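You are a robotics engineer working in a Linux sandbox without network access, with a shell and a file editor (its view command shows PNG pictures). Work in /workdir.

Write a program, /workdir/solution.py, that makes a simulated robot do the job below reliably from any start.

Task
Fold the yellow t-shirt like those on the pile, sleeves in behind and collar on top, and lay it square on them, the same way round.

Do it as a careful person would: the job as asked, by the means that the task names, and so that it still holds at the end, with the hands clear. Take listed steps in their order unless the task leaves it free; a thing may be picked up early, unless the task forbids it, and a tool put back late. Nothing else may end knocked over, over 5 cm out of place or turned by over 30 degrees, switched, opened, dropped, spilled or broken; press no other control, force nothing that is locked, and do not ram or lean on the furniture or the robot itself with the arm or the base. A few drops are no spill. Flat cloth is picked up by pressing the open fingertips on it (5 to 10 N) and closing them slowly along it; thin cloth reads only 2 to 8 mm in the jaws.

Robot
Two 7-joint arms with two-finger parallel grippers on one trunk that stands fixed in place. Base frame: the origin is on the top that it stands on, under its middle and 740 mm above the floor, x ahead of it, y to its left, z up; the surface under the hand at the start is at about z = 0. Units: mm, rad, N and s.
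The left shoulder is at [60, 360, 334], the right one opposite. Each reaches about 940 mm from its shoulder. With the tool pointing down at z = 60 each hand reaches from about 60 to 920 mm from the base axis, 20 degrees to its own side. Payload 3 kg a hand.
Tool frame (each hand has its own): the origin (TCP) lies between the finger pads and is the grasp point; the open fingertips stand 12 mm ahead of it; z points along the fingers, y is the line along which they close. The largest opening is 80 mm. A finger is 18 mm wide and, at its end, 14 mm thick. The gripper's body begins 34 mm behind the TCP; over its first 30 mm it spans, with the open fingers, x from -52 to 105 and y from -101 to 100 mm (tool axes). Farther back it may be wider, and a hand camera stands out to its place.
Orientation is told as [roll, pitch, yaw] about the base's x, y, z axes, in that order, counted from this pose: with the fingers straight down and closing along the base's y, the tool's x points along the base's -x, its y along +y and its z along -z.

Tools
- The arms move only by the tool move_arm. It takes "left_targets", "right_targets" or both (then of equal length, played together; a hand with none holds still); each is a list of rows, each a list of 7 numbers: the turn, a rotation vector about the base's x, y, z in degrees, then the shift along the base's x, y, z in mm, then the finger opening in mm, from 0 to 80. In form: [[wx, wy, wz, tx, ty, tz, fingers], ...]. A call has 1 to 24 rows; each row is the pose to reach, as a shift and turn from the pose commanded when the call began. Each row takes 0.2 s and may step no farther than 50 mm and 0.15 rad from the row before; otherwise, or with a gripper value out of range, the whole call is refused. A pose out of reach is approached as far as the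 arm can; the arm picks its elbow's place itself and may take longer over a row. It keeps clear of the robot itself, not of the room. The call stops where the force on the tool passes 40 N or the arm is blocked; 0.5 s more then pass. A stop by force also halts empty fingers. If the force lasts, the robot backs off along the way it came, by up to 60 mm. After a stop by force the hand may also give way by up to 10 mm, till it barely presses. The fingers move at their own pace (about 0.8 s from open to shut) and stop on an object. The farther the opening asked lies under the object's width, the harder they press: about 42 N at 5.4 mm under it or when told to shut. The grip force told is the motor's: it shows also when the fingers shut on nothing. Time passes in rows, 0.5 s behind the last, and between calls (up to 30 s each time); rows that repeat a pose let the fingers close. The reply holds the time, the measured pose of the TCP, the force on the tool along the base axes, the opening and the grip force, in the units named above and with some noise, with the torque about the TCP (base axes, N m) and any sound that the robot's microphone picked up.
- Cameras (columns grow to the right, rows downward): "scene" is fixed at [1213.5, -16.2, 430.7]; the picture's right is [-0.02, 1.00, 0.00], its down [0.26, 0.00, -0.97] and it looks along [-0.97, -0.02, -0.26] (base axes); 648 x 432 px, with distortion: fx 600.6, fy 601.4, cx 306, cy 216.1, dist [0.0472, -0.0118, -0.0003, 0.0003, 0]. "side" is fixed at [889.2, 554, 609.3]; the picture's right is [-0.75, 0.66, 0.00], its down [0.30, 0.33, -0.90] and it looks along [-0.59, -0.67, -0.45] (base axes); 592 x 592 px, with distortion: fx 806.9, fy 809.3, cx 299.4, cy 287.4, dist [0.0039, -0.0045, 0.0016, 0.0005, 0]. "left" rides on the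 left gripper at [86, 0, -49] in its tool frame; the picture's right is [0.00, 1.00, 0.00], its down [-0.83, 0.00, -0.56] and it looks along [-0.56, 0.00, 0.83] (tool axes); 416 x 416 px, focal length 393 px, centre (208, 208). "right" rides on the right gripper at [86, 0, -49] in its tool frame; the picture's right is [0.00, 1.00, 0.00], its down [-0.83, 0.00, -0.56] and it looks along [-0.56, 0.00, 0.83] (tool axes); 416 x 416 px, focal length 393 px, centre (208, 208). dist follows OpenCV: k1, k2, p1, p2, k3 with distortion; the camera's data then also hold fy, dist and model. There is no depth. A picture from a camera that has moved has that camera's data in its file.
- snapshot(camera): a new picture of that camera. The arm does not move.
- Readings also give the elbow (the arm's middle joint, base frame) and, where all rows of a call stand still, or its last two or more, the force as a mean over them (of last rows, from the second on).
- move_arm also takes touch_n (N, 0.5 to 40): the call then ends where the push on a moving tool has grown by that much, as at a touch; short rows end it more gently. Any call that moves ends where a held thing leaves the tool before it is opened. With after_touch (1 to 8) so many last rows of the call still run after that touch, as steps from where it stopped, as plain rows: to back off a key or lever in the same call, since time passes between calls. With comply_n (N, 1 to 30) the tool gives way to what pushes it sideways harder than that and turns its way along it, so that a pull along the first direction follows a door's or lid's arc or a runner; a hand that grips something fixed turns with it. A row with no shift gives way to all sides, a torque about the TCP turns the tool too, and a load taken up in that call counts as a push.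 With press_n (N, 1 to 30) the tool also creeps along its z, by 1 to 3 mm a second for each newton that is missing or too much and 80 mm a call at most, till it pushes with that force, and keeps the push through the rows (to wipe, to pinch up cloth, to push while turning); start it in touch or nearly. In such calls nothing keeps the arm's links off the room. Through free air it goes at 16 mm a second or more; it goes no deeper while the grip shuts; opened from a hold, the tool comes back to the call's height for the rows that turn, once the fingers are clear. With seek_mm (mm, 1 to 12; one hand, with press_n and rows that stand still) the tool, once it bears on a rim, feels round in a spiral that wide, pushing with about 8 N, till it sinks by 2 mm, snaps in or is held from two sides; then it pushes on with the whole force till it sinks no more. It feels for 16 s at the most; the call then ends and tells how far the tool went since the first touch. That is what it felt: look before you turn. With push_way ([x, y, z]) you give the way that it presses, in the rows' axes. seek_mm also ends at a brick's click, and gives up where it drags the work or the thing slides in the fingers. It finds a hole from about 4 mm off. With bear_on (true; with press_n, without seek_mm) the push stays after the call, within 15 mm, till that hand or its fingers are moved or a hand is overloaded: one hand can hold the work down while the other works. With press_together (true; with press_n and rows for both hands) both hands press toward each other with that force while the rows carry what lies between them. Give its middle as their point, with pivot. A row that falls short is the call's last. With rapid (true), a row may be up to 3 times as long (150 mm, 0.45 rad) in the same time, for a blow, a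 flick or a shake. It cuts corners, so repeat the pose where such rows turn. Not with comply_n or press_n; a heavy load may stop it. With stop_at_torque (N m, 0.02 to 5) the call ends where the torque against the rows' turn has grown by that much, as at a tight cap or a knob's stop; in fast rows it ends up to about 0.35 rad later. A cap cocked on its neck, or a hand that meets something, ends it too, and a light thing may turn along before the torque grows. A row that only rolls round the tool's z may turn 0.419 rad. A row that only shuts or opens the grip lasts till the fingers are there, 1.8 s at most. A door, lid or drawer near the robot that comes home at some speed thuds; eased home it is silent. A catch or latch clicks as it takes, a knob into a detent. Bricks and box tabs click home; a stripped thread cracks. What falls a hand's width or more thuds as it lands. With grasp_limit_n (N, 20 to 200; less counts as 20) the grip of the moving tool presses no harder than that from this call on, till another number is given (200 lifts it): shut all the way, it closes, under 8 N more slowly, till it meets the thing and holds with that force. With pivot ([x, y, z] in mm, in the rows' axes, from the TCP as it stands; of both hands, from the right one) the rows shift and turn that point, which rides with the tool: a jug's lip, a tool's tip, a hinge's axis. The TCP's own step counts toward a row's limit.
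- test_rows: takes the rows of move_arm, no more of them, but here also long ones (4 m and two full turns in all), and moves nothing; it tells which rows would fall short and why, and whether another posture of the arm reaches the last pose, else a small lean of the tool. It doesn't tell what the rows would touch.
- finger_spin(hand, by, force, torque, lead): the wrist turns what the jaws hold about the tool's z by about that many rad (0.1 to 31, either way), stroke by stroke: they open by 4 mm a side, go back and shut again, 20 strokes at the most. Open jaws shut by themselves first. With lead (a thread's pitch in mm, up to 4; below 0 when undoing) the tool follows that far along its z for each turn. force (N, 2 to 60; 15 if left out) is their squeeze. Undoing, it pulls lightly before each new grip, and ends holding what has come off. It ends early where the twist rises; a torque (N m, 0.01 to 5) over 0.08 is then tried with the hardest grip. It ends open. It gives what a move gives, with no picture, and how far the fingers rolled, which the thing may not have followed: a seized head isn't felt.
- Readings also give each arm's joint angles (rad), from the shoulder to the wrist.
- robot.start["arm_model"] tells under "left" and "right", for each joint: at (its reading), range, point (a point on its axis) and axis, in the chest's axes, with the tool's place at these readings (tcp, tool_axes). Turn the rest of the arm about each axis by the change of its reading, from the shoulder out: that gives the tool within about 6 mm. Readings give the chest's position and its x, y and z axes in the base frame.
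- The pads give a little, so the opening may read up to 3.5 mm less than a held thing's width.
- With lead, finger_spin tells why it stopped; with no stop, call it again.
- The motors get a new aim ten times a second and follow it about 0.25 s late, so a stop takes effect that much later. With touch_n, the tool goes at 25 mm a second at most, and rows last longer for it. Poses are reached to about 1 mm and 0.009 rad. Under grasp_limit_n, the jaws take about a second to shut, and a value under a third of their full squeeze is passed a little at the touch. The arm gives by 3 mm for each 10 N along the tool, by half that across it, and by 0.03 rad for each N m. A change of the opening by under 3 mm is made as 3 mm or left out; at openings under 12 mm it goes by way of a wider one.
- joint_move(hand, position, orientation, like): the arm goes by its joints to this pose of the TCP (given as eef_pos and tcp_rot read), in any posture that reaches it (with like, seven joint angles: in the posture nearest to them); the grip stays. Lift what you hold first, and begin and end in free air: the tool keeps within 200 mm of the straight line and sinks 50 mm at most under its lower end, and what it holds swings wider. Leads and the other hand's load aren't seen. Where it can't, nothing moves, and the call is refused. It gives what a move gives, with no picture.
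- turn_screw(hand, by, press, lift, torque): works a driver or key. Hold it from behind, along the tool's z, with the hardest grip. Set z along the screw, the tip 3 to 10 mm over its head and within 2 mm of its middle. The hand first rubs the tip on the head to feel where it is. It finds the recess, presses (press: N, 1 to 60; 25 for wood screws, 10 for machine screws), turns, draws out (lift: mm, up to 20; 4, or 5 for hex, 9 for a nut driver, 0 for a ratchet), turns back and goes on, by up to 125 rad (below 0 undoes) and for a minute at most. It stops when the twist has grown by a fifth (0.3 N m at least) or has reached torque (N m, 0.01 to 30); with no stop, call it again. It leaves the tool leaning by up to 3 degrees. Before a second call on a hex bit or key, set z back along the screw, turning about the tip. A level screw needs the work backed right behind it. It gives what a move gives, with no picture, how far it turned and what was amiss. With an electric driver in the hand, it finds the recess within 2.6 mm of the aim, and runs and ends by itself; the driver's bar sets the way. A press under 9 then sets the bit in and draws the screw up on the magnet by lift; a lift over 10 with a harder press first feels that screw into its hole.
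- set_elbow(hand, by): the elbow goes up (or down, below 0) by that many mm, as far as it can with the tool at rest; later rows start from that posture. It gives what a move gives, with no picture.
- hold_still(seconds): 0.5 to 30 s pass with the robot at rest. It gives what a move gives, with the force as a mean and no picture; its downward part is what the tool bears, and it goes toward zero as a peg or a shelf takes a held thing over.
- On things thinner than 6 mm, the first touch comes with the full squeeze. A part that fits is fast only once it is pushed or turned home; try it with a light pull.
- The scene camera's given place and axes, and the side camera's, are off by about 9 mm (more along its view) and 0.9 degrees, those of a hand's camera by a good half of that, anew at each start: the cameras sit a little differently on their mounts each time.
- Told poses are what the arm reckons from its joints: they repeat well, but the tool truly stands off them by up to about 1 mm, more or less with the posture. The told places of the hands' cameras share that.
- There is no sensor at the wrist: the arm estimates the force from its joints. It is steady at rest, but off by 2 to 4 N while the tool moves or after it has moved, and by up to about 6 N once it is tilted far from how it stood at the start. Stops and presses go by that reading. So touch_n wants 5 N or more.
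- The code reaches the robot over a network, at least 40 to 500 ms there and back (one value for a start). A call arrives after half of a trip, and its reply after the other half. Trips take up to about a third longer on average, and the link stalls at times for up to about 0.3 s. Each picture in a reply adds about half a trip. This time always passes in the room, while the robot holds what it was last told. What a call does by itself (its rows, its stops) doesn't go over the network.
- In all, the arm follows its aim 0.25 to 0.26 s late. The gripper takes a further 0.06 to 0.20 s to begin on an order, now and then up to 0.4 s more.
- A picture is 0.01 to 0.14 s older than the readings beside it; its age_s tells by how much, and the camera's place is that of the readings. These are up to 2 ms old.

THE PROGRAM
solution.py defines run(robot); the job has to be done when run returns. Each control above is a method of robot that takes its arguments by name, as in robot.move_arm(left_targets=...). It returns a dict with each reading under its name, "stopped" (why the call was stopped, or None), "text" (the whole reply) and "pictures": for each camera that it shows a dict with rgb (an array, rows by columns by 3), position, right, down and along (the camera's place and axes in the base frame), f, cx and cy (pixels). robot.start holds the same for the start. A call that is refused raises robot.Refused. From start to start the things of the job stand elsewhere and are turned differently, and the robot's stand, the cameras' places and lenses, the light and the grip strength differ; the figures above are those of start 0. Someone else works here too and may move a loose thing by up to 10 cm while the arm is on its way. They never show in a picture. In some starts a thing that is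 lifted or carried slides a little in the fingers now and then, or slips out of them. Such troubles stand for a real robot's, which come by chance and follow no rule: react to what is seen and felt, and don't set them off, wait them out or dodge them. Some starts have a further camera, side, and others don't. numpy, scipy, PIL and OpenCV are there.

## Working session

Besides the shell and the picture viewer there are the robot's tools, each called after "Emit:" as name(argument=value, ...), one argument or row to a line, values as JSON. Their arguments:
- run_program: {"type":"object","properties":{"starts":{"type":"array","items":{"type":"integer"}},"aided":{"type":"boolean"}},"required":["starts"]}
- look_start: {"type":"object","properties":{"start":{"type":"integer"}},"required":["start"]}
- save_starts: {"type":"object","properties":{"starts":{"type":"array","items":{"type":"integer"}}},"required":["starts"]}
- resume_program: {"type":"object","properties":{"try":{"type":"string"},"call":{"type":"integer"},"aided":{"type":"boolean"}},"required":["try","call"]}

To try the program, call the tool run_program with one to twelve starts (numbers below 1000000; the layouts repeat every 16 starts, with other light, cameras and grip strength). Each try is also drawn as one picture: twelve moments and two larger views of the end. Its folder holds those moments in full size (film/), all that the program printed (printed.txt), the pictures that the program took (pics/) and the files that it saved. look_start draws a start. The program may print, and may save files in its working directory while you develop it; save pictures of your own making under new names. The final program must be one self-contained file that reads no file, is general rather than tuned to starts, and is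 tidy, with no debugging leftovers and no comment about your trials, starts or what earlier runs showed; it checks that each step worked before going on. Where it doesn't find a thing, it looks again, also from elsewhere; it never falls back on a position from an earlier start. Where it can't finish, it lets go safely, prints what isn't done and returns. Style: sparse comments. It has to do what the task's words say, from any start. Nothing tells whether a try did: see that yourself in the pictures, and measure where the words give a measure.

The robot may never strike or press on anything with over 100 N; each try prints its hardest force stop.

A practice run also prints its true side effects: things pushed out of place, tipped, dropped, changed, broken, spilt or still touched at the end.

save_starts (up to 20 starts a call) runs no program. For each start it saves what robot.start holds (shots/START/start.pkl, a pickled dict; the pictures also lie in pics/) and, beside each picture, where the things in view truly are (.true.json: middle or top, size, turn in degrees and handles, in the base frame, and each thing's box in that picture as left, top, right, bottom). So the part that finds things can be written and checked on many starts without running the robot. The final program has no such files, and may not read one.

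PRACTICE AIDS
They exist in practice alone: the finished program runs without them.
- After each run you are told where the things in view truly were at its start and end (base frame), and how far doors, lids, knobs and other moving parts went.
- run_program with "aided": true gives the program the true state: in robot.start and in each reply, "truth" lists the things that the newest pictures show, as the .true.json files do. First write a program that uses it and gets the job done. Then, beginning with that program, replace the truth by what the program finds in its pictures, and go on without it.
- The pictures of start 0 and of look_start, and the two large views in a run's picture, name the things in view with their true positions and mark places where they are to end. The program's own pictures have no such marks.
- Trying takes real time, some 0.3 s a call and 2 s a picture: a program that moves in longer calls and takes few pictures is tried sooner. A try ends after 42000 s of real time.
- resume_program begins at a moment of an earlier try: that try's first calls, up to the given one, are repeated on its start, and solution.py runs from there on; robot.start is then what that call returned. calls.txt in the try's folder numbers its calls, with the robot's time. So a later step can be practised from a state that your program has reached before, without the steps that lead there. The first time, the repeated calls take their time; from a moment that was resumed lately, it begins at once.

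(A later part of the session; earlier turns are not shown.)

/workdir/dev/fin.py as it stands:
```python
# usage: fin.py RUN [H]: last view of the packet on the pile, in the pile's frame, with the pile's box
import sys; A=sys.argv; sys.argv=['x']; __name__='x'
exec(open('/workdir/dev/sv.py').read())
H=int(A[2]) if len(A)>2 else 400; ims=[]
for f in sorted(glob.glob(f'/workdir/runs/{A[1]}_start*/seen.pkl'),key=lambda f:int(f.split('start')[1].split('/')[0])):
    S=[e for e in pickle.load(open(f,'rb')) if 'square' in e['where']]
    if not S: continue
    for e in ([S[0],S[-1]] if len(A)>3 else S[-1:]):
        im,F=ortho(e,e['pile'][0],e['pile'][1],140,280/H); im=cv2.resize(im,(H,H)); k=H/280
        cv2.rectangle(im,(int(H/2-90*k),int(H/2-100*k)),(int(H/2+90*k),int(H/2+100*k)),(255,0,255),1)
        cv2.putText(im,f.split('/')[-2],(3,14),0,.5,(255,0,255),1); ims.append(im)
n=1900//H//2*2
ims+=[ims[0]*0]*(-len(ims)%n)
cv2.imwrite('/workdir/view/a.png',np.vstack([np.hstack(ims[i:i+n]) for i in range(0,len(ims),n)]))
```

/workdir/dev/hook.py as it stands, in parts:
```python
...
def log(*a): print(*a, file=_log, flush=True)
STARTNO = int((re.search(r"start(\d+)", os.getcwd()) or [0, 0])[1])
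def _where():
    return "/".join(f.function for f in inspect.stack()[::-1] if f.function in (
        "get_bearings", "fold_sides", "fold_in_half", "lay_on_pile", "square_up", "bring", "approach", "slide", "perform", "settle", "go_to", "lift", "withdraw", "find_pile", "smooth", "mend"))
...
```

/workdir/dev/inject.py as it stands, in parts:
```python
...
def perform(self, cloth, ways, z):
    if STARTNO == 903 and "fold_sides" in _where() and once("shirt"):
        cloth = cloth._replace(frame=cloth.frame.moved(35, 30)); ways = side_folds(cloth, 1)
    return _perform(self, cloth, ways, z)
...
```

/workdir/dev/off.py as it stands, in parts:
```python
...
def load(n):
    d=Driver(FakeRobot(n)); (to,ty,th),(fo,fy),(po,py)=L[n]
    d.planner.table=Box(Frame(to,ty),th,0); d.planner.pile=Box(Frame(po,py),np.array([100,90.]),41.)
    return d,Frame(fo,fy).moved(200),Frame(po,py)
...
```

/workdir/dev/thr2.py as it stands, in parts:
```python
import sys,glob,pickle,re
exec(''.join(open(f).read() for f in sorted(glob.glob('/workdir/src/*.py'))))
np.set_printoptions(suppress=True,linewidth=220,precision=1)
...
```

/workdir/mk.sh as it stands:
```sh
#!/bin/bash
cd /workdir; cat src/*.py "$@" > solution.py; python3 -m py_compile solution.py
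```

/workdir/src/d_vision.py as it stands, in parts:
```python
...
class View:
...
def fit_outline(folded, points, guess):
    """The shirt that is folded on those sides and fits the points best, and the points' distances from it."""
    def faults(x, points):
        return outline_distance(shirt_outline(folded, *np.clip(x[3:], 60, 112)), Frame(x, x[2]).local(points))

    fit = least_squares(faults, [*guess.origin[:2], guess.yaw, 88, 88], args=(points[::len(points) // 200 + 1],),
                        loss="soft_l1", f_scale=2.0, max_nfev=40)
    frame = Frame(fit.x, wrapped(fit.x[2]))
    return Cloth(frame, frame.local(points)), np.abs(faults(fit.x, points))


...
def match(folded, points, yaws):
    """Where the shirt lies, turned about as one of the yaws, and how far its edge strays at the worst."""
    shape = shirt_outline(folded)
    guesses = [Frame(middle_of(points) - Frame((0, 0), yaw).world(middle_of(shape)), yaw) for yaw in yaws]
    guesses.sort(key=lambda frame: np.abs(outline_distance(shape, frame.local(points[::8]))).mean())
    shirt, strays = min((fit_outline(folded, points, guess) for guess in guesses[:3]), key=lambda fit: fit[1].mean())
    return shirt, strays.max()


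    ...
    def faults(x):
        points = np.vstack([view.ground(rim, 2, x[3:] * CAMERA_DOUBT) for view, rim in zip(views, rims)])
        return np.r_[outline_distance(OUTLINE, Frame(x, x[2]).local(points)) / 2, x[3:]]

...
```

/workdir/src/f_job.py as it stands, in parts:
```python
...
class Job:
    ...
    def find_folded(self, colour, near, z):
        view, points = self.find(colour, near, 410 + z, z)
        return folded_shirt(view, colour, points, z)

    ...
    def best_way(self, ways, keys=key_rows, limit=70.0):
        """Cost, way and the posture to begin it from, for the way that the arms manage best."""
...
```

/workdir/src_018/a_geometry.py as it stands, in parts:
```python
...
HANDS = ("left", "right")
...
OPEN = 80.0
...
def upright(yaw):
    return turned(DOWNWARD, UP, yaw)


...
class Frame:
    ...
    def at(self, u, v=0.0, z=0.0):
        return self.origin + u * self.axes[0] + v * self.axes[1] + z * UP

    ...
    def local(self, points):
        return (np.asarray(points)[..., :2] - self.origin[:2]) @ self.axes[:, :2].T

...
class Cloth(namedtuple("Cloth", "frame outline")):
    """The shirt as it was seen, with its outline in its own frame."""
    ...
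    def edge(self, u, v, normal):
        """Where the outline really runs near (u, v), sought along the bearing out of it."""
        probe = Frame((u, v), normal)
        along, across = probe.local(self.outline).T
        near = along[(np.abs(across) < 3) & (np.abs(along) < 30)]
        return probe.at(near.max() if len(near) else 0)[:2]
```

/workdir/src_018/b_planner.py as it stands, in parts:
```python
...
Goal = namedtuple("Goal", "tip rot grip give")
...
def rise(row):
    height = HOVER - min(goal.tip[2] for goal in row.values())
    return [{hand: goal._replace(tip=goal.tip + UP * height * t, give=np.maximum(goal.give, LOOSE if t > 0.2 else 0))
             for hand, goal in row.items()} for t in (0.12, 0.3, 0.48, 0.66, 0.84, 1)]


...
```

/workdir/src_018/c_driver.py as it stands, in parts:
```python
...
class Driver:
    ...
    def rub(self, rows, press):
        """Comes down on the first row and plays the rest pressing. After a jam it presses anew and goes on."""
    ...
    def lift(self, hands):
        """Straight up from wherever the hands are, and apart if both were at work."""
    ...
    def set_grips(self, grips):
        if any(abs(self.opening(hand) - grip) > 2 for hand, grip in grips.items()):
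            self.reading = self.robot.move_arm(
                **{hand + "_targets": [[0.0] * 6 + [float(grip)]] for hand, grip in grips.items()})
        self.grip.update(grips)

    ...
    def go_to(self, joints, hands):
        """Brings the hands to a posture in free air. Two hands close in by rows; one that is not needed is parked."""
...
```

```bash
cd /workdir; cp -r src src_022; python3 - <<'EOF'
p='src/a_geometry.py'; s=open(p).read()
s=s.replace("near = along[(np.abs(across) < 3) & (np.abs(along) < 30)]","near = along[(np.abs(across) < 3) & (along > -100) & (along < 30)]")
open(p,'w').write(s)
p='src/d_vision.py'; s=open(p).read()
s=s.replace('''    return Cloth(frame, frame.local(points)), np.abs(faults(fit.x, points))
''','''    return Cloth(frame, frame.local(points)), faults(fit.x, points)
''')
s=s.replace('''    """Where the shirt lies, turned about as one of the yaws, and how far its edge strays at the worst."""
''','''    """Where the shirt lies, turned about as one of the yaws, and how far its edge strays at the worst.

    A cuff or corner that has flopped inward on a side that is yet to be folded does no harm.
    """
''')
s=s.replace('''    shirt, strays = min((fit_outline(folded, points, guess) for guess in guesses[:3]), key=lambda fit: fit[1].mean())
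    return shirt, strays.max()
''','''    fits = [fit_outline(folded, points, guess) for guess in guesses[:3]]
    shirt, strays = min(fits, key=lambda fit: np.abs(fit[1]).mean())
    across = shirt.outline[:, 1]
    flopped = (strays < 0) & (np.abs(across) > 118) & ~np.isin(np.sign(across), folded)
    return shirt, np.abs(strays[~flopped]).max()
''')
s=s.replace('''"""The shirt that is folded on those sides and fits the points best, and the points' distances from it."""''','''"""The shirt that is folded on those sides and fits the points best, and how far outside it they lie."""''')
open(p,'w').write(s)
EOF
cat > dev/t1.py <<'EOF'
import sys,glob,pickle,re
exec(''.join(open(f).read() for f in sorted(glob.glob('/workdir/src/*.py'))))
np.set_printoptions(suppress=True,precision=1)
S=pickle.load(open('/workdir/runs/022_start910/seen.pkl','rb'))
for f in ((),(1,)):
    c,s=match(f,S[5]['points'],(-19,6,-44)); print(f,c.frame.origin,c.frame.yaw,s,c.edge(78,225,121.7),c.edge(-172,150,90))
for st in (193,207,208):
    S=pickle.load(open(f'/workdir/runs/022_start{st}/seen.pkl','rb'))
    for e in S:
        if e['where']=='fold_sides':
            print(st,[round(match(f,e['points'],range(0,360,10))[1],1) for f in ((),(1,),(1,-1))])
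EOF
python3 dev/t1.py
```

```text
() [428.8  51.    0. ] -17.653195413654828 8.503439149506875 [115.2 164.8] [-172.   140.4]
(1,) [434.6  61.6   0. ] -18.312648659855626 44.03520325506898 [120.3 156.5] [-172.   128.1]
193 [np.float64(3.6), np.float64(97.7), np.float64(156.2)]
193 [np.float64(81.2), np.float64(4.8), np.float64(90.4)]
193 [np.float64(112.8), np.float64(66.4), np.float64(4.7)]
207 [np.float64(3.9), np.float64(100.7), np.float64(158.5)]
207 [np.float64(76.4), np.float64(5.8), np.float64(84.9)]
207 [np.float64(111.8), np.float64(55.0), np.float64(9.9)]
208 [np.float64(4.0), np.float64(88.8), np.float64(151.6)]
208 [np.float64(83.2), np.float64(4.1), np.float64(86.0)]
208 [np.float64(112.6), np.float64(67.6), np.float64(4.8)]
```

```bash
cd /workdir; cat > dev/inject.py <<'EOF'


# ---- fault injection ----
_done = set()
def once(key):
    if key in _done: return False
    _done.add(key); log("INJECT", key); return True
SLIPS = {926: ("fold_sides", 4, "cuff"), 916: ("fold_sides", 4, "hem"), 918: ("fold_sides", 7, "cuff"),
         919: ("fold_in_half", 6, "left"), 923: ("lay_on_pile", 3, "left")}
_carry = Job.carry
def carry(self, way):
    w = _where().split("/")[0]
    if STARTNO in SLIPS and SLIPS[STARTNO][0] == w and once(w):
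        _, k, hand = SLIPS[STARTNO]
        if hand in ("cuff", "hem"):
            order = sorted(HANDS, key=lambda h: max(r[h].tip[2] for r in way.carry)); hand = order[hand == "cuff"]
        rows = [dict(r) for r in way.carry[:k + 1]]
        rows += [{**rows[-1], hand: rows[-1][hand]._replace(grip=g)} for g in (30., 30., 30., 30., 0., 0., 0., 0.)]
        move = self.driver.move
        def slipping(r, press=None):
            return move(rows, press) and False if r is way.carry else move(r, press)
        self.driver.move = slipping
        try: return _carry(self, way)
        finally: del self.driver.move
    return _carry(self, way)
Job.carry = carry

def _top(job, tag):
    pile = job.planner.pile
    p = job.find_folded("yellow", pile.frame.origin, pile.top + 8)
    t = [t for t in job.robot.truth if "yellow" in t["name"]][0]
    log("TOP", tag, t["top_z"] - 41, t["centre"][2] - 41, t["lies_open"]); return p
def _pats(job, packet, spots, press, z=22, grip=OPEN):
    pile, d = job.planner.pile, job.driver
    def ways():
        for hand in sorted(HANDS, key=lambda h: np.linalg.norm(job.planner.arms[h].shoulder - pile.frame.origin)):
            for turn in (0, 180):
                yield [{hand: Goal(packet.frame.at(*s, pile.top + z), upright(packet.frame.yaw + turn), grip, (2, 3, 8, 15))} for s in spots]
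    c, rows, above = job.best_way(ways(), lambda r: r, 200); log("PATCOST", c)
    d.go_to(above, list(rows[0])); d.set_grips({h: grip for h in rows[0]}); d.move(rise(rows[0])[-2:0:-1])
    for row in rows:
        d.move([rise(row)[0]]); d.rub([row, row], press); d.move([rise(row)[0]])
    d.lift(list(rows[0]))
_square_up = Job.square_up
def square_up(self):
    _square_up(self)
    p = _top(self, "before"); half = p.outline[:, 0].max()
    order = {0: (("fold", -half + 14), ("near", -half + 45), ("mid", 10), ("collar", 60)),
             1: (("collar", 55), ("mid", 5), ("near", -half + 45), ("fold", -half + 14))}[STARTNO % 2]
    for tag, u in order:
        _pats(self, p, [(u, 30), (u, -30)], 5); p = _top(self, tag)
Job.square_up = square_up
EOF
./mk.sh dev/hook.py dev/inject.py
```

```text
(no output)
```

Emit:
run_program(
  starts=[926,916,918,919,923,208,207,194,915,917,921,924],
  aided=true,
)

```text
start 926: the program ran to its end; ended at 396 s after 196 calls; force stops 0; side effects: none; picture: runs/023_start926/film.png
truly, at the start (base frame, mm): yellow t-shirt middle [380.0, -3.0, 2.0], its own corners (two of the hem, then the upper outer ends) [[139.0, -82.0, 2.0], [234.0, 204.0, 3.0], [549.0, 183.0, 3.0], [404.0, -254.0, 3.0]], the middle of its top edge [551.0, -60.0, 2.0], 100% lying open; folded t-shirt middle [324.0, -410.0, 30.0], turned -66.0 degrees; folded t-shirt middle [326.0, -400.0, 10.0], turned -69.0 degrees
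truly, at the end (base frame, mm): yellow t-shirt middle [307.0, -417.0, 53.0], its own corners (two of the hem, then the upper outer ends) [[387.0, -338.0, 52.0], [416.0, -418.0, 54.0], [322.0, -446.0, 46.0], [264.0, -453.0, 46.0]], the middle of its top edge [372.0, -351.0, 62.0], 30% lying open; folded t-shirt middle [324.0, -410.0, 30.0], turned -66.0 degrees; folded t-shirt middle [326.0, -400.0, 10.0], turned -69.0 degrees
Not finished: the shirt does not lie square on the pile

start 916: the program ran to its end; ended at 480 s after 248 calls; force stops 0; side effects: none; picture: runs/023_start916/film.png
truly, at the start (base frame, mm): yellow t-shirt middle [411.0, -51.0, 2.0], its own corners (two of the hem, then the upper outer ends) [[253.0, -250.0, 2.0], [173.0, 40.0, 3.0], [447.0, 198.0, 3.0], [569.0, -246.0, 3.0]], the middle of its top edge [584.0, -3.0, 2.0], 100% lying open; folded t-shirt middle [279.0, -441.0, 30.0], turned -58.0 degrees; folded t-shirt middle [279.0, -436.0, 10.0], turned -61.0 degrees
truly, at the end (base frame, mm): yellow t-shirt middle [272.0, -449.0, 52.0], its own corners (two of the hem, then the upper outer ends) [[334.0, -366.0, 48.0], [367.0, -424.0, 48.0], [264.0, -401.0, 55.0], [263.0, -438.0, 46.0]], the middle of its top edge [348.0, -399.0, 45.0], 27% lying open; folded t-shirt middle [279.0, -441.0, 30.0], turned -58.0 degrees; folded t-shirt middle [279.0, -436.0, 10.0], turned -61.0 degrees

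start 918: the program ran to its end; ended at 310 s after 160 calls; force stops 0; side effects: none; picture: runs/023_start918/film.png
truly, at the start (base frame, mm): yellow t-shirt middle [431.0, 19.0, 2.0], its own corners (two of the hem, then the upper outer ends) [[265.0, -174.0, 2.0], [197.0, 119.0, 3.0], [477.0, 266.0, 3.0], [581.0, -182.0, 3.0]], the middle of its top edge [606.0, 60.0, 2.0], 100% lying open; folded t-shirt middle [391.0, -389.0, 30.0], turned -77.0 degrees; folded t-shirt middle [395.0, -379.0, 10.0], turned -79.0 degrees
truly, at the end (base frame, mm): yellow t-shirt middle [375.0, -383.0, 51.0], its own corners (two of the hem, then the upper outer ends) [[454.0, -321.0, 52.0], [489.0, -472.0, 34.0], [353.0, -431.0, 45.0], [353.0, -354.0, 46.0]], the middle of its top edge [465.0, -370.0, 46.0], 33% lying open; folded t-shirt middle [391.0, -389.0, 30.0], turned -77.0 degrees; folded t-shirt middle [395.0, -379.0, 10.0], turned -79.0 degrees
Not finished: the shirt does not lie square on the pile

start 919: the program ran to its end; ended at 596 s after 353 calls; force stops 5, the hardest at 52 N; side effects: none; picture: runs/023_start919/film.png
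truly, at the start (base frame, mm): yellow t-shirt middle [353.0, 19.0, 2.0], its own corners (two of the hem, then the upper outer ends) [[159.0, -145.0, 2.0], [138.0, 155.0, 3.0], [437.0, 256.0, 3.0], [470.0, -203.0, 3.0]], the middle of its top edge [532.0, 32.0, 2.0], 100% lying open; folded t-shirt middle [340.0, -435.0, 30.0], turned -68.0 degrees
truly, at the end (base frame, mm): yellow t-shirt middle [333.0, -439.0, 52.0], its own corners (two of the hem, then the upper outer ends) [[405.0, -371.0, 52.0], [426.0, -432.0, 56.0], [345.0, -394.0, 63.0], [281.0, -412.0, 50.0]], the middle of its top edge [417.0, -399.0, 49.0], 28% lying open; folded t-shirt middle [340.0, -435.0, 30.0], turned -68.0 degrees; folded t-shirt middle [342.0, -424.0, 10.0], turned -71.0 degrees

start 923: the program ran to its end; ended at 490 s after 287 calls; force stops 0; side effects: none; picture: runs/023_start923/film.png
truly, at the start (base frame, mm): yellow t-shirt middle [297.0, -39.0, 2.0], its own corners (two of the hem, then the upper outer ends) [[112.0, -214.0, 2.0], [75.0, 85.0, 3.0], [369.0, 202.0, 3.0], [426.0, -255.0, 3.0]], the middle of its top edge [475.0, -17.0, 2.0], 100% lying open; folded t-shirt middle [285.0, -442.0, 30.0], turned -62.0 degrees; folded t-shirt middle [287.0, -434.0, 10.0], turned -65.0 degrees
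truly, at the end (base frame, mm): yellow t-shirt middle [272.0, -449.0, 52.0], its own corners (two of the hem, then the upper outer ends) [[341.0, -374.0, 48.0], [385.0, -443.0, 46.0], [246.0, -399.0, 59.0], [250.0, -417.0, 50.0]], the middle of its top edge [349.0, -400.0, 56.0], 27% lying open; folded t-shirt middle [286.0, -442.0, 30.0], turned -62.0 degrees; folded t-shirt middle [287.0, -434.0, 10.0], turned -65.0 degrees

start 208: the program ran to its end; ended at 461 s after 278 calls; force stops 0; side effects: none; picture: runs/023_start208/film.png
truly, at the start (base frame, mm): yellow t-shirt middle [302.0, -37.0, 2.0], its own corners (two of the hem, then the upper outer ends) [[298.0, -291.0, 2.0], [58.0, -109.0, 2.0], [180.0, 183.0, 3.0], [546.0, -95.0, 3.0]], the middle of its top edge [411.0, 107.0, 2.0], 100% lying open; folded t-shirt middle [476.0, -429.0, 30.0], turned -80.0 degrees; folded t-shirt middle [474.0, -425.0, 10.0], turned -82.0 degrees
truly, at the end (base frame, mm): yellow t-shirt middle [464.0, -433.0, 52.0], its own corners (two of the hem, then the upper outer ends) [[550.0, -379.0, 53.0], [566.0, -452.0, 47.0], [468.0, -387.0, 61.0], [449.0, -386.0, 49.0]], the middle of its top edge [556.0, -418.0, 46.0], 28% lying open; folded t-shirt middle [476.0, -429.0, 30.0], turned -79.0 degrees; folded t-shirt middle [474.0, -425.0, 10.0], turned -82.0 degrees

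start 207: the program ran to its end; ended at 511 s after 274 calls; force stops 0; side effects: none; picture: runs/023_start207/film.png
truly, at the start (base frame, mm): yellow t-shirt middle [326.0, -101.0, 2.0], its own corners (two of the hem, then the upper outer ends) [[212.0, -328.0, 2.0], [75.0, -60.0, 3.0], [311.0, 150.0, 3.0], [521.0, -260.0, 3.0]], the middle of its top edge [487.0, -19.0, 2.0], 100% lying open; folded t-shirt middle [344.0, -564.0, 30.0], turned -50.0 degrees; folded t-shirt middle [343.0, -563.0, 10.0], turned -53.0 degrees
truly, at the end (base frame, mm): yellow t-shirt middle [338.0, -572.0, 52.0], its own corners (two of the hem, then the upper outer ends) [[386.0, -483.0, 56.0], [438.0, -535.0, 57.0], [325.0, -530.0, 58.0], [343.0, -567.0, 45.0]], the middle of its top edge [399.0, -508.0, 50.0], 28% lying open; folded t-shirt middle [344.0, -564.0, 30.0], turned -50.0 degrees; folded t-shirt middle [343.0, -563.0, 10.0], turned -53.0 degrees

start 194: the program ran to its end; ended at 492 s after 273 calls; force stops 0; side effects: none; picture: runs/023_start194/film.png
truly, at the start (base frame, mm): yellow t-shirt middle [273.0, -49.0, 2.0], its own corners (two of the hem, then the upper outer ends) [[317.0, -299.0, 2.0], [47.0, -166.0, 3.0], [111.0, 144.0, 3.0], [524.0, -60.0, 3.0]], the middle of its top edge [353.0, 113.0, 2.0], 100% lying open; folded t-shirt middle [491.0, -379.0, 30.0], turned -22.0 degrees; folded t-shirt middle [485.0, -370.0, 10.0], turned -24.0 degrees
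truly, at the end (base frame, mm): yellow t-shirt middle [489.0, -388.0, 52.0], its own corners (two of the hem, then the upper outer ends) [[487.0, -287.0, 48.0], [563.0, -316.0, 52.0], [453.0, -362.0, 62.0], [443.0, -393.0, 49.0]], the middle of its top edge [521.0, -301.0, 45.0], 28% lying open; folded t-shirt middle [491.0, -379.0, 30.0], turned -22.0 degrees; folded t-shirt middle [485.0, -370.0, 10.0], turned -24.0 degrees

start 915: the program ran to its end; ended at 515 s after 282 calls; force stops 0; side effects: none; picture: runs/023_start915/film.png
truly, at the start (base frame, mm): yellow t-shirt middle [277.0, 1.0, 2.0], its own corners (two of the hem, then the upper outer ends) [[463.0, 175.0, 2.0], [498.0, -124.0, 3.0], [204.0, -239.0, 3.0], [150.0, 218.0, 3.0]], the middle of its top edge [98.0, -20.0, 2.0], 100% lying open; folded t-shirt middle [402.0, 322.0, 30.0], turned 67.0 degrees; folded t-shirt middle [399.0, 320.0, 10.0], turned 64.0 degrees
truly, at the end (base frame, mm): yellow t-shirt middle [412.0, 316.0, 51.0], its own corners (two of the hem, then the upper outer ends) [[310.0, 320.0, 52.0], [343.0, 395.0, 49.0], [388.0, 284.0, 63.0], [392.0, 289.0, 53.0]], the middle of its top edge [329.0, 356.0, 45.0], 28% lying open; folded t-shirt middle [402.0, 322.0, 30.0], turned 67.0 degrees; folded t-shirt middle [399.0, 320.0, 10.0], turned 64.0 degrees

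start 917: the program ran to its end; ended at 461 s after 236 calls; force stops 0; side effects: none; picture: runs/023_start917/film.png
truly, at the start (base frame, mm): yellow t-shirt middle [424.0, -41.0, 2.0], its own corners (two of the hem, then the upper outer ends) [[243.0, -220.0, 2.0], [199.0, 78.0, 3.0], [490.0, 201.0, 3.0], [557.0, -254.0, 3.0]], the middle of its top edge [602.0, -15.0, 2.0], 100% lying open; folded t-shirt middle [316.0, -510.0, 30.0], turned -112.0 degrees; folded t-shirt middle [319.0, -507.0, 10.0], turned -114.0 degrees
truly, at the end (base frame, mm): yellow t-shirt middle [311.0, -503.0, 51.0], its own corners (two of the hem, then the upper outer ends) [[416.0, -507.0, 48.0], [378.0, -588.0, 51.0], [337.0, -479.0, 58.0], [320.0, -474.0, 50.0]], the middle of its top edge [400.0, -523.0, 47.0], 29% lying open; folded t-shirt middle [316.0, -510.0, 30.0], turned -112.0 degrees; folded t-shirt middle [319.0, -507.0, 10.0], turned -114.0 degrees

start 921: the program ran to its end; ended at 467 s after 274 calls; force stops 0; side effects: none; picture: runs/023_start921/film.png
truly, at the start (base frame, mm): yellow t-shirt middle [319.0, -53.0, 2.0], its own corners (two of the hem, then the upper outer ends) [[559.0, 30.0, 2.0], [469.0, -258.0, 3.0], [153.0, -242.0, 3.0], [291.0, 197.0, 3.0]], the middle of its top edge [147.0, 1.0, 2.0], 100% lying open; folded t-shirt middle [440.0, 273.0, 30.0], turned 83.0 degrees; folded t-shirt middle [436.0, 269.0, 10.0], turned 80.0 degrees
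truly, at the end (base frame, mm): yellow t-shirt middle [447.0, 270.0, 52.0], its own corners (two of the hem, then the upper outer ends) [[351.0, 252.0, 54.0], [356.0, 319.0, 51.0], [430.0, 229.0, 63.0], [454.0, 211.0, 50.0]], the middle of its top edge [357.0, 280.0, 50.0], 27% lying open; folded t-shirt middle [440.0, 273.0, 30.0], turned 82.0 degrees; folded t-shirt middle [436.0, 269.0, 10.0], turned 80.0 degrees

start 924: the program ran to its end; ended at 531 s after 264 calls; force stops 1, the hardest at 50 N; side effects: none; picture: runs/023_start924/film.png
truly, at the start (base frame, mm): yellow t-shirt middle [296.0, -41.0, 2.0], its own corners (two of the hem, then the upper outer ends) [[135.0, -238.0, 2.0], [60.0, 54.0, 3.0], [336.0, 207.0, 3.0], [451.0, -239.0, 3.0]], the middle of its top edge [470.0, 4.0, 2.0], 100% lying open; folded t-shirt middle [281.0, -464.0, 30.0], turned -57.0 degrees; folded t-shirt middle [281.0, -459.0, 10.0], turned -60.0 degrees
truly, at the end (base frame, mm): yellow t-shirt middle [271.0, -472.0, 52.0], its own corners (two of the hem, then the upper outer ends) [[337.0, -390.0, 52.0], [370.0, -446.0, 51.0], [259.0, -448.0, 61.0], [253.0, -440.0, 49.0]], the middle of its top edge [345.0, -421.0, 54.0], 28% lying open; folded t-shirt middle [281.0, -464.0, 30.0], turned -57.0 degrees; folded t-shirt middle [281.0, -459.0, 10.0], turned -60.0 degrees
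```

```bash
cd /workdir; for s in 926 916 918 919 923 208 207 194 915 917 921 924; do echo -n "== $s "; grep -E "TOP " runs/023_start$s/log.txt | grep -v STOP | tr '\n' ';' ; grep PACKET runs/023_start$s/log.txt | tail -5 | sed -n '1p;$p' | cut -d']' -f2- | tr '\n' ';'; echo; done; for s in 926 916 918 919 923 924; do echo "== $s"; grep -E "MATCH|PACKET|STOP|FAILED|NOT IN|INJECT|PERFORMED False|STATION|REFUSED" runs/023_start$s/log.txt | cut -c1-150; done;  python3 dev/fin.py 023 310 both
```

```text
== 926  167.6 [199. 211.] rel pile [215. 457.] 143.9; 25.0 [190. 212.] rel pile [-6. -3.] 1.6;
== 916 TOP before 33.0 13.0 0.27;TOP fold 33.0 13.0 0.27;TOP near 33.0 13.0 0.27;TOP mid 32.0 12.0 0.27;TOP collar 32.0 11.0 0.27; 34.4 [196. 177.] rel pile [-1. -2.] 2.4; 33.9 [195. 177.] rel pile [-1. -2.] 2.0;
== 918  -165.2 [188. 222.] rel pile [ 22. 418.] -178.4; 9.1 [189. 216.] rel pile [-7.  2.] -4.3;
== 919 TOP before 33.0 13.0 0.27;TOP collar 32.0 12.0 0.27;TOP mid 30.0 12.0 0.28;TOP near 31.0 11.0 0.28;TOP fold 30.0 11.0 0.28; 26.4 [198. 177.] rel pile [1. 1.] 2.5; 23.9 [196. 179.] rel pile [-0.  0.] 0.1;
== 923 TOP before 36.0 12.0 0.27;TOP collar 36.0 12.0 0.27;TOP mid 36.0 12.0 0.27;TOP near 33.0 11.0 0.27;TOP fold 33.0 11.0 0.27; 30.8 [192. 175.] rel pile [-4. -2.] 2.9; 31.2 [192. 179.] rel pile [-5. -2.] 3.2;
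== 208 TOP before 37.0 13.0 0.28;TOP fold 33.0 12.0 0.28;TOP near 31.0 11.0 0.28;TOP mid 31.0 11.0 0.28;TOP collar 32.0 11.0 0.28; 13.2 [199. 180.] rel pile [-1. -1.] 3.1; 11.2 [197. 183.] rel pile [-3. -3.] 1.1;
== 207 TOP before 32.0 12.0 0.28;TOP collar 32.0 11.0 0.28;TOP mid 31.0 11.0 0.28;TOP near 28.0 11.0 0.28;TOP fold 29.0 11.0 0.28; 42.3 [195. 179.] rel pile [-2. -1.] 2.5; 43.2 [195. 180.] rel pile [-3. -1.] 3.3;
== 194 TOP before 33.0 13.0 0.27;TOP fold 32.0 12.0 0.28;TOP near 32.0 12.0 0.28;TOP mid 32.0 11.0 0.28;TOP collar 29.0 11.0 0.28; 68.9 [192. 186.] rel pile [1. 1.] 0.0; 69.4 [194. 185.] rel pile [0. 1.] 0.6;
== 915 TOP before 38.0 12.0 0.28;TOP collar 38.0 12.0 0.28;TOP mid 37.0 11.0 0.28;TOP near 31.0 10.0 0.28;TOP fold 30.0 10.0 0.28; 157.5 [197. 181.] rel pile [-0.  0.] -0.1; 158.5 [197. 180.] rel pile [-2. -0.] 0.9;
== 917 TOP before 36.0 12.0 0.28;TOP collar 32.0 11.0 0.29;TOP mid 29.0 11.0 0.29;TOP near 27.0 10.0 0.29;TOP fold 26.0 10.0 0.29; -20.3 [196. 188.] rel pile [2. 3.] 1.4; -19.7 [197. 188.] rel pile [1. 2.] 2.0;
== 921 TOP before 34.0 13.0 0.26;TOP collar 34.0 12.0 0.27;TOP mid 33.0 12.0 0.27;TOP near 30.0 11.0 0.27;TOP fold 34.0 11.0 0.27; 174.6 [195. 178.] rel pile [3. 3.] 2.4; 174.1 [198. 177.] rel pile [1. 1.] 1.9;
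== 924 TOP before 40.0 12.0 0.27;TOP fold 40.0 12.0 0.27;TOP near 31.0 11.0 0.28;TOP mid 31.0 11.0 0.28;TOP collar 31.0 11.0 0.28; 33.3 [193. 180.] rel pile [-2. -0.] 0.5; 33.5 [193. 180.] rel pile [-3.  0.] 0.7;
== 926
MATCH () [373.   1.] -17.7 stray 7.5
MATCH () [373.  -2.] -19.2 stray 3.8
STATION [373.  -2.] -19 -> [433.  48.] -19 15s
MATCH () [432.  47.] -18.3 stray 3.7
STATION [432.  47.] -18 -> [432.  47.] -18 3s
INJECT fold_sides
PERFORMED False
MATCH () [430.  51.] -17.2 stray 5.9
STATION [430.  51.] -17 -> [430.  51.] -17 2s
MATCH (1,) [432.  57.] -18.3 stray 16.0 [88, 100, 105, 102, 96]
MATCH (1,) [451. 111.] -19.0 stray 27.6 [32, 45, 58, 60, 45]
MATCH (1, -1) [434.  69.] -14.6 stray 23.6 [88, 94, 100, 100, 81] [87, 96, 99, 100, 98]
STATION [434.  69.] -15 -> [434.  69.] -15 0s
PACKET [337.  94.] 167.6 [199. 211.] rel pile [215. 457.] 143.9
STATION [337.  94.] 168 -> [ 340. -140.] 24 1s
PACKET [ 339. -142.] 22.5 [197. 211.] rel pile [121. 240.] -0.9
STATION [ 339. -142.] 22 -> [ 339. -142.] 22 0s
PACKET [ 318. -412.] 30.2 [196. 208.] rel pile [-6.  1.] 6.8
PACKET [ 319. -415.] 25.0 [190. 212.] rel pile [-6. -3.] 1.6
== 916
MATCH () [412. -60.] 14.8 stray 7.6
MATCH () [405. -53.] 15.0 stray 3.2
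STATION [405. -53.] 15 -> [405. -53.] 15 2s
INJECT fold_sides
PERFORMED False
MATCH () [388. -35.] 10.5 stray 4.1
STATION [388. -35.] 11 -> [388. -35.] 11 2s
MATCH (1,) [384. -30.] 10.2 stray 5.8 [74, 81, 85, 85, 83]
MATCH (1, -1) [382. -35.] 9.7 stray 7.9 [81, 86, 86, 84, 81] [83, 85, 84, 84, 83]
STATION [382. -35.] 10 -> [412. -35.] -5 7s
MATCH (1, -1) [412. -35.] -5.4 stray 7.5 [79, 86, 85, 83, 81] [82, 85, 84, 83, 82]
STATION [412. -35.] -5 -> [412. -35.] -5 0s
PACKET [311. -26.] 176.5 [190. 174.] rel pile [249. 337.] 144.5
STATION [311. -26.] 177 -> [ 340. -140.] 32 1s
PACKET [ 341. -142.] 35.0 [193. 175.] rel pile [212. 223.] 3.0
STATION [ 341. -142.] 35 -> [ 341. -142.] 35 1s
PACKET [ 280. -445.] 34.4 [196. 177.] rel pile [-1. -2.] 2.4
PACKET [ 280. -445.] 34.4 [196. 177.] rel pile [-1. -2.] 2.4
MOVE FAILED square_up
MOVE FAILED square_up
MOVE FAILED square_up
MOVE FAILED square_up
MOVE FAILED square_up
MOVE FAILED square_up
PACKET [ 279. -445.] 34.4 [196. 177.] rel pile [-1. -2.] 2.4
MOVE FAILED square_up
MOVE FAILED square_up
MOVE FAILED square_up
MOVE FAILED square_up
PACKET [ 280. -445.] 34.4 [196. 177.] rel pile [-1. -2.] 2.4
PACKET [ 279. -446.] 34.0 [196. 177.] rel pile [-1. -2.] 2.1
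#241 move_arm 3 5 square_up/settle t=466.7 (22s) STOP stopped in row 3 (right hand): the arm was blocked (arm near the robot's body); the commanded po
MOVE FAILED square_up/settle
#242 move_arm 3 5 square_up/settle t=467.8 (15s) STOP stopped in row 2 (right hand): the arm was blocked (arm near the robot's body); the commanded po
MOVE FAILED square_up/settle
#243 move_arm 3 5 square_up/settle t=468.9 (15s) STOP stopped in row 2 (right hand): the arm was blocked (arm near the robot's body); the commanded po
MOVE FAILED square_up/settle
PACKET [ 279. -446.] 33.9 [195. 177.] rel pile [-1. -2.] 2.0
== 918
MATCH () [429.  22.] 13.3 stray 4.5
MATCH () [424.  18.] 13.4 stray 3.8
STATION [424.  18.] 13 -> [424.  18.] 13 4s
INJECT fold_sides
PERFORMED False
MATCH (1,) [421.  24.] 12.6 stray 23.8 [133, 119, 104, 92, 84]
MATCH (1,) [408.  73.] 7.5 stray 42.0 [61, 60, 58, 56, 54]
MATCH (1, -1) [414.  35.] 11.2 stray 11.5 [111, 103, 95, 89, 83] [105, 104, 97, 89, 84]
STATION [414.  35.] 11 -> [414.  35.] 11 0s
PACKET [316.  22.] -165.2 [188. 222.] rel pile [ 22. 418.] -178.4
STATION [316.  22.] -165 -> [ 400. -140.] 13 1s
PACKET [ 398. -141.] 9.7 [189. 225.] rel pile [ 65. 241.] -3.7
STATION [ 398. -141.] 10 -> [ 398. -141.] 10 0s
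PACKET [ 384. -389.] 8.8 [192. 217.] rel pile [-7.  2.] -4.6
PACKET [ 384. -389.] 9.1 [189. 216.] rel pile [-7.  2.] -4.3
== 919
MATCH () [346.  15.] 3.5 stray 3.9
MATCH () [348.  18.] 3.5 stray 4.0
STATION [348.  18.] 4 -> [348.  18.] 4 5s
#50 move_arm 7 7 fold_sides/perform t=88.6 (23s) STOP stopped in row 6 (left hand): the force on the tool passed its limit at 52 N (the readings are f
MOVE FAILED fold_sides/perform
#53 move_arm 2 7 fold_sides/perform t=93.3 (10s) STOP stopped in row 1 (left hand): the force on the tool passed its limit at 50 N (the readings are f
MOVE FAILED fold_sides/perform
#55 move_arm 2 7 fold_sides/perform t=95.9 (11s) STOP stopped in row 1 (left hand): the force on the tool passed its limit at 46 N (the readings are f
MOVE FAILED fold_sides/perform
PERFORMED False
MATCH () [345.  23.] 3.5 stray 4.4
STATION [345.  23.] 4 -> [375.  23.] 4 5s
#77 move_arm 3 7 fold_sides/bring/slide/settle t=133.5 (14s) STOP stopped in row 2 (left hand): the force on the tool passed its limit at 51 N (the re
MOVE FAILED fold_sides/bring/slide/settle
MATCH () [373.  24.] 4.0 stray 5.0
STATION [373.  24.] 4 -> [373.  24.] 4 3s
#98 move_arm 8 7 fold_sides/perform t=172.5 (35s) STOP stopped in row 8 (left hand): the force on the tool passed its limit at 44 N (the readings are 
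MOVE FAILED fold_sides/perform
MATCH (1,) [371.  28.] 4.3 stray 8.8 [79, 89, 91, 91, 91]
MATCH (1, -1) [371.  26.] 3.7 stray 8.5 [83, 87, 88, 87, 85] [85, 88, 87, 87, 87]
STATION [371.  26.] 4 -> [401.  26.] 4 3s
MATCH (1, -1) [400.  25.] 3.7 stray 8.5 [82, 88, 88, 87, 86] [85, 87, 86, 87, 87]
STATION [400.  25.] 4 -> [400.  25.] 4 0s
INJECT fold_in_half
PERFORMED False
MATCH (1, -1) [403.  14.] -0.7 stray 14.7 [84, 87, 88, 84, 79] [85, 88, 86, 84, 79]
STATION [403.  14.] -1 -> [403.  14.] -16 1s
MATCH (1, -1) [403.  14.] -15.1 stray 13.6 [85, 88, 88, 85, 81] [86, 88, 87, 85, 83]
STATION [403.  14.] -15 -> [403.  14.] -15 1s
PACKET [307.  40.] 166.7 [188. 176.] rel pile [151. 454.] 144.2
STATION [307.  40.] 167 -> [ 340. -140.] 23 1s
PACKET [ 346. -142.] 26.5 [189. 177.] rel pile [123. 270.] 2.6
STATION [ 346. -142.] 26 -> [ 346. -142.] 26 0s
PACKET [ 343. -437.] 26.6 [197. 178.] rel pile [1. 1.] 2.8
PACKET [ 343. -436.] 26.4 [198. 177.] rel pile [1. 1.] 2.5
PACKET [ 343. -436.] 26.6 [197. 177.] rel pile [1. 1.] 2.8
PACKET [ 344. -437.] 26.1 [197. 178.] rel pile [2. 0.] 2.3
PACKET [ 343. -437.] 23.6 [194. 180.] rel pile [1. 0.] -0.2
PACKET [ 342. -438.] 23.9 [196. 179.] rel pile [-0.  0.] 0.1
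== 923
MATCH () [282. -43.] 7.1 stray 3.9
MATCH () [289. -39.] 7.1 stray 3.9
STATION [289. -39.] 7 -> [379. -39.] 7 21s
MATCH () [378. -38.] 7.1 stray 4.6
STATION [378. -38.] 7 -> [378. -38.] 7 2s
MATCH (1,) [376. -32.] 7.1 stray 7.8 [84, 86, 80, 76, 73]
MATCH (1, -1) [373. -39.] 5.3 stray 7.3 [83, 87, 84, 80, 77] [86, 86, 82, 82, 81]
STATION [373. -39.] 5 -> [373. -39.] 65 9s
MATCH (1, -1) [372. -37.] 65.2 stray 6.0 [85, 88, 84, 81, 78] [87, 88, 83, 81, 80]
STATION [372. -37.] 65 -> [372. -37.] 65 1s
PACKET [ 329. -128.] -113.0 [189. 176.] rel pile [187. 257.] -141.2
STATION [ 329. -128.] -113 -> [ 340. -140.] 28 1s
PACKET [ 338. -140.] 24.8 [190. 177.] rel pile [190. 243.] -3.5
STATION [ 338. -140.] 25 -> [ 338. -140.] 25 0s
INJECT lay_on_pile
PERFORMED False
PACKET [ 335. -146.] 28.4 [189. 175.] rel pile [183. 239.] 0.4
STATION [ 335. -146.] 28 -> [ 335. -146.] 28 0s
PACKET [ 279. -450.] 33.1 [193. 175.] rel pile [-10.  -4.] 5.1
PACKET [ 283. -446.] 31.1 [192. 175.] rel pile [-4. -2.] 3.2
PACKET [ 283. -446.] 30.8 [192. 175.] rel pile [-4. -2.] 2.9
#225 move_arm 3 5 square_up/settle t=412.0 (9s) STOP stopped in row 1 (right hand): the arm was blocked (arm near the robot's body); the commanded pos
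MOVE FAILED square_up/settle
#226 move_arm 3 5 square_up/settle t=412.7 (10s) STOP stopped in row 1 (right hand): the arm was blocked (arm near the robot's body); the commanded po
MOVE FAILED square_up/settle
#227 move_arm 3 5 square_up/settle t=413.4 (10s) STOP stopped in row 1 (right hand): the arm was blocked (arm near the robot's body); the commanded po
MOVE FAILED square_up/settle
PACKET [ 282. -447.] 31.2 [191. 178.] rel pile [-5. -2.] 3.3
PACKET [ 283. -447.] 31.4 [191. 178.] rel pile [-4. -3.] 3.4
PACKET [ 283. -447.] 31.2 [191. 180.] rel pile [-5. -3.] 3.3
MOVE FAILED square_up
MOVE FAILED square_up
MOVE FAILED square_up
MOVE FAILED square_up
PACKET [ 282. -447.] 31.2 [192. 179.] rel pile [-5. -2.] 3.2
== 924
MATCH () [294. -48.] 14.4 stray 4.2
MATCH () [289. -43.] 14.4 stray 4.5
STATION [289. -43.] 14 -> [379. -93.] 14 24s
#43 move_arm 9 7 fold_sides/bring/slide t=100.6 (23s) STOP stopped in row 4 (left hand): the force on the tool passed its limit at 50 N (the readings 
MOVE FAILED fold_sides/bring/slide
MATCH () [380. -91.] 13.9 stray 4.1
STATION [380. -91.] 14 -> [380. -91.] 14 2s
MATCH (1,) [377. -86.] 13.8 stray 5.3 [85, 88, 88, 86, 84]
MATCH (1, -1) [376. -91.] 12.8 stray 5.7 [83, 88, 88, 88, 86] [84, 88, 88, 88, 87]
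STATION [376. -91.] 13 -> [376. -91.] 73 31s
MATCH (1, -1) [375. -90.] 72.1 stray 5.3 [86, 89, 89, 88, 87] [86, 89, 88, 88, 87]
STATION [375. -90.] 72 -> [375. -90.] 72 1s
PACKET [ 347. -185.] -106.9 [187. 178.] rel pile [207. 201.] -140.1
STATION [ 347. -185.] -107 -> [ 340. -140.] 33 1s
PACKET [ 339. -140.] 29.1 [189. 180.] rel pile [225. 244.] -3.7
STATION [ 339. -140.] 29 -> [ 339. -140.] 29 1s
PACKET [ 280. -468.] 33.3 [193. 180.] rel pile [-2. -0.] 0.5
PACKET [ 280. -468.] 33.3 [193. 180.] rel pile [-2. -0.] 0.5
MOVE FAILED square_up
MOVE FAILED square_up
MOVE FAILED square_up
MOVE FAILED square_up
MOVE FAILED square_up
MOVE FAILED square_up
PACKET [ 280. -468.] 33.7 [193. 180.] rel pile [-2. -0.] 0.9
PACKET [ 278. -469.] 34.8 [192. 180.] rel pile [-5. -0.] 2.0
PACKET [ 278. -469.] 34.1 [193. 180.] rel pile [-4.  0.] 1.3
#253 move_arm 3 5 square_up/settle t=512.0 (16s) STOP stopped in row 2 (right hand): the arm was blocked (arm near the robot's body); the commanded po
MOVE FAILED square_up/settle
PACKET [ 279. -468.] 33.5 [193. 180.] rel pile [-3.  0.] 0.7
```

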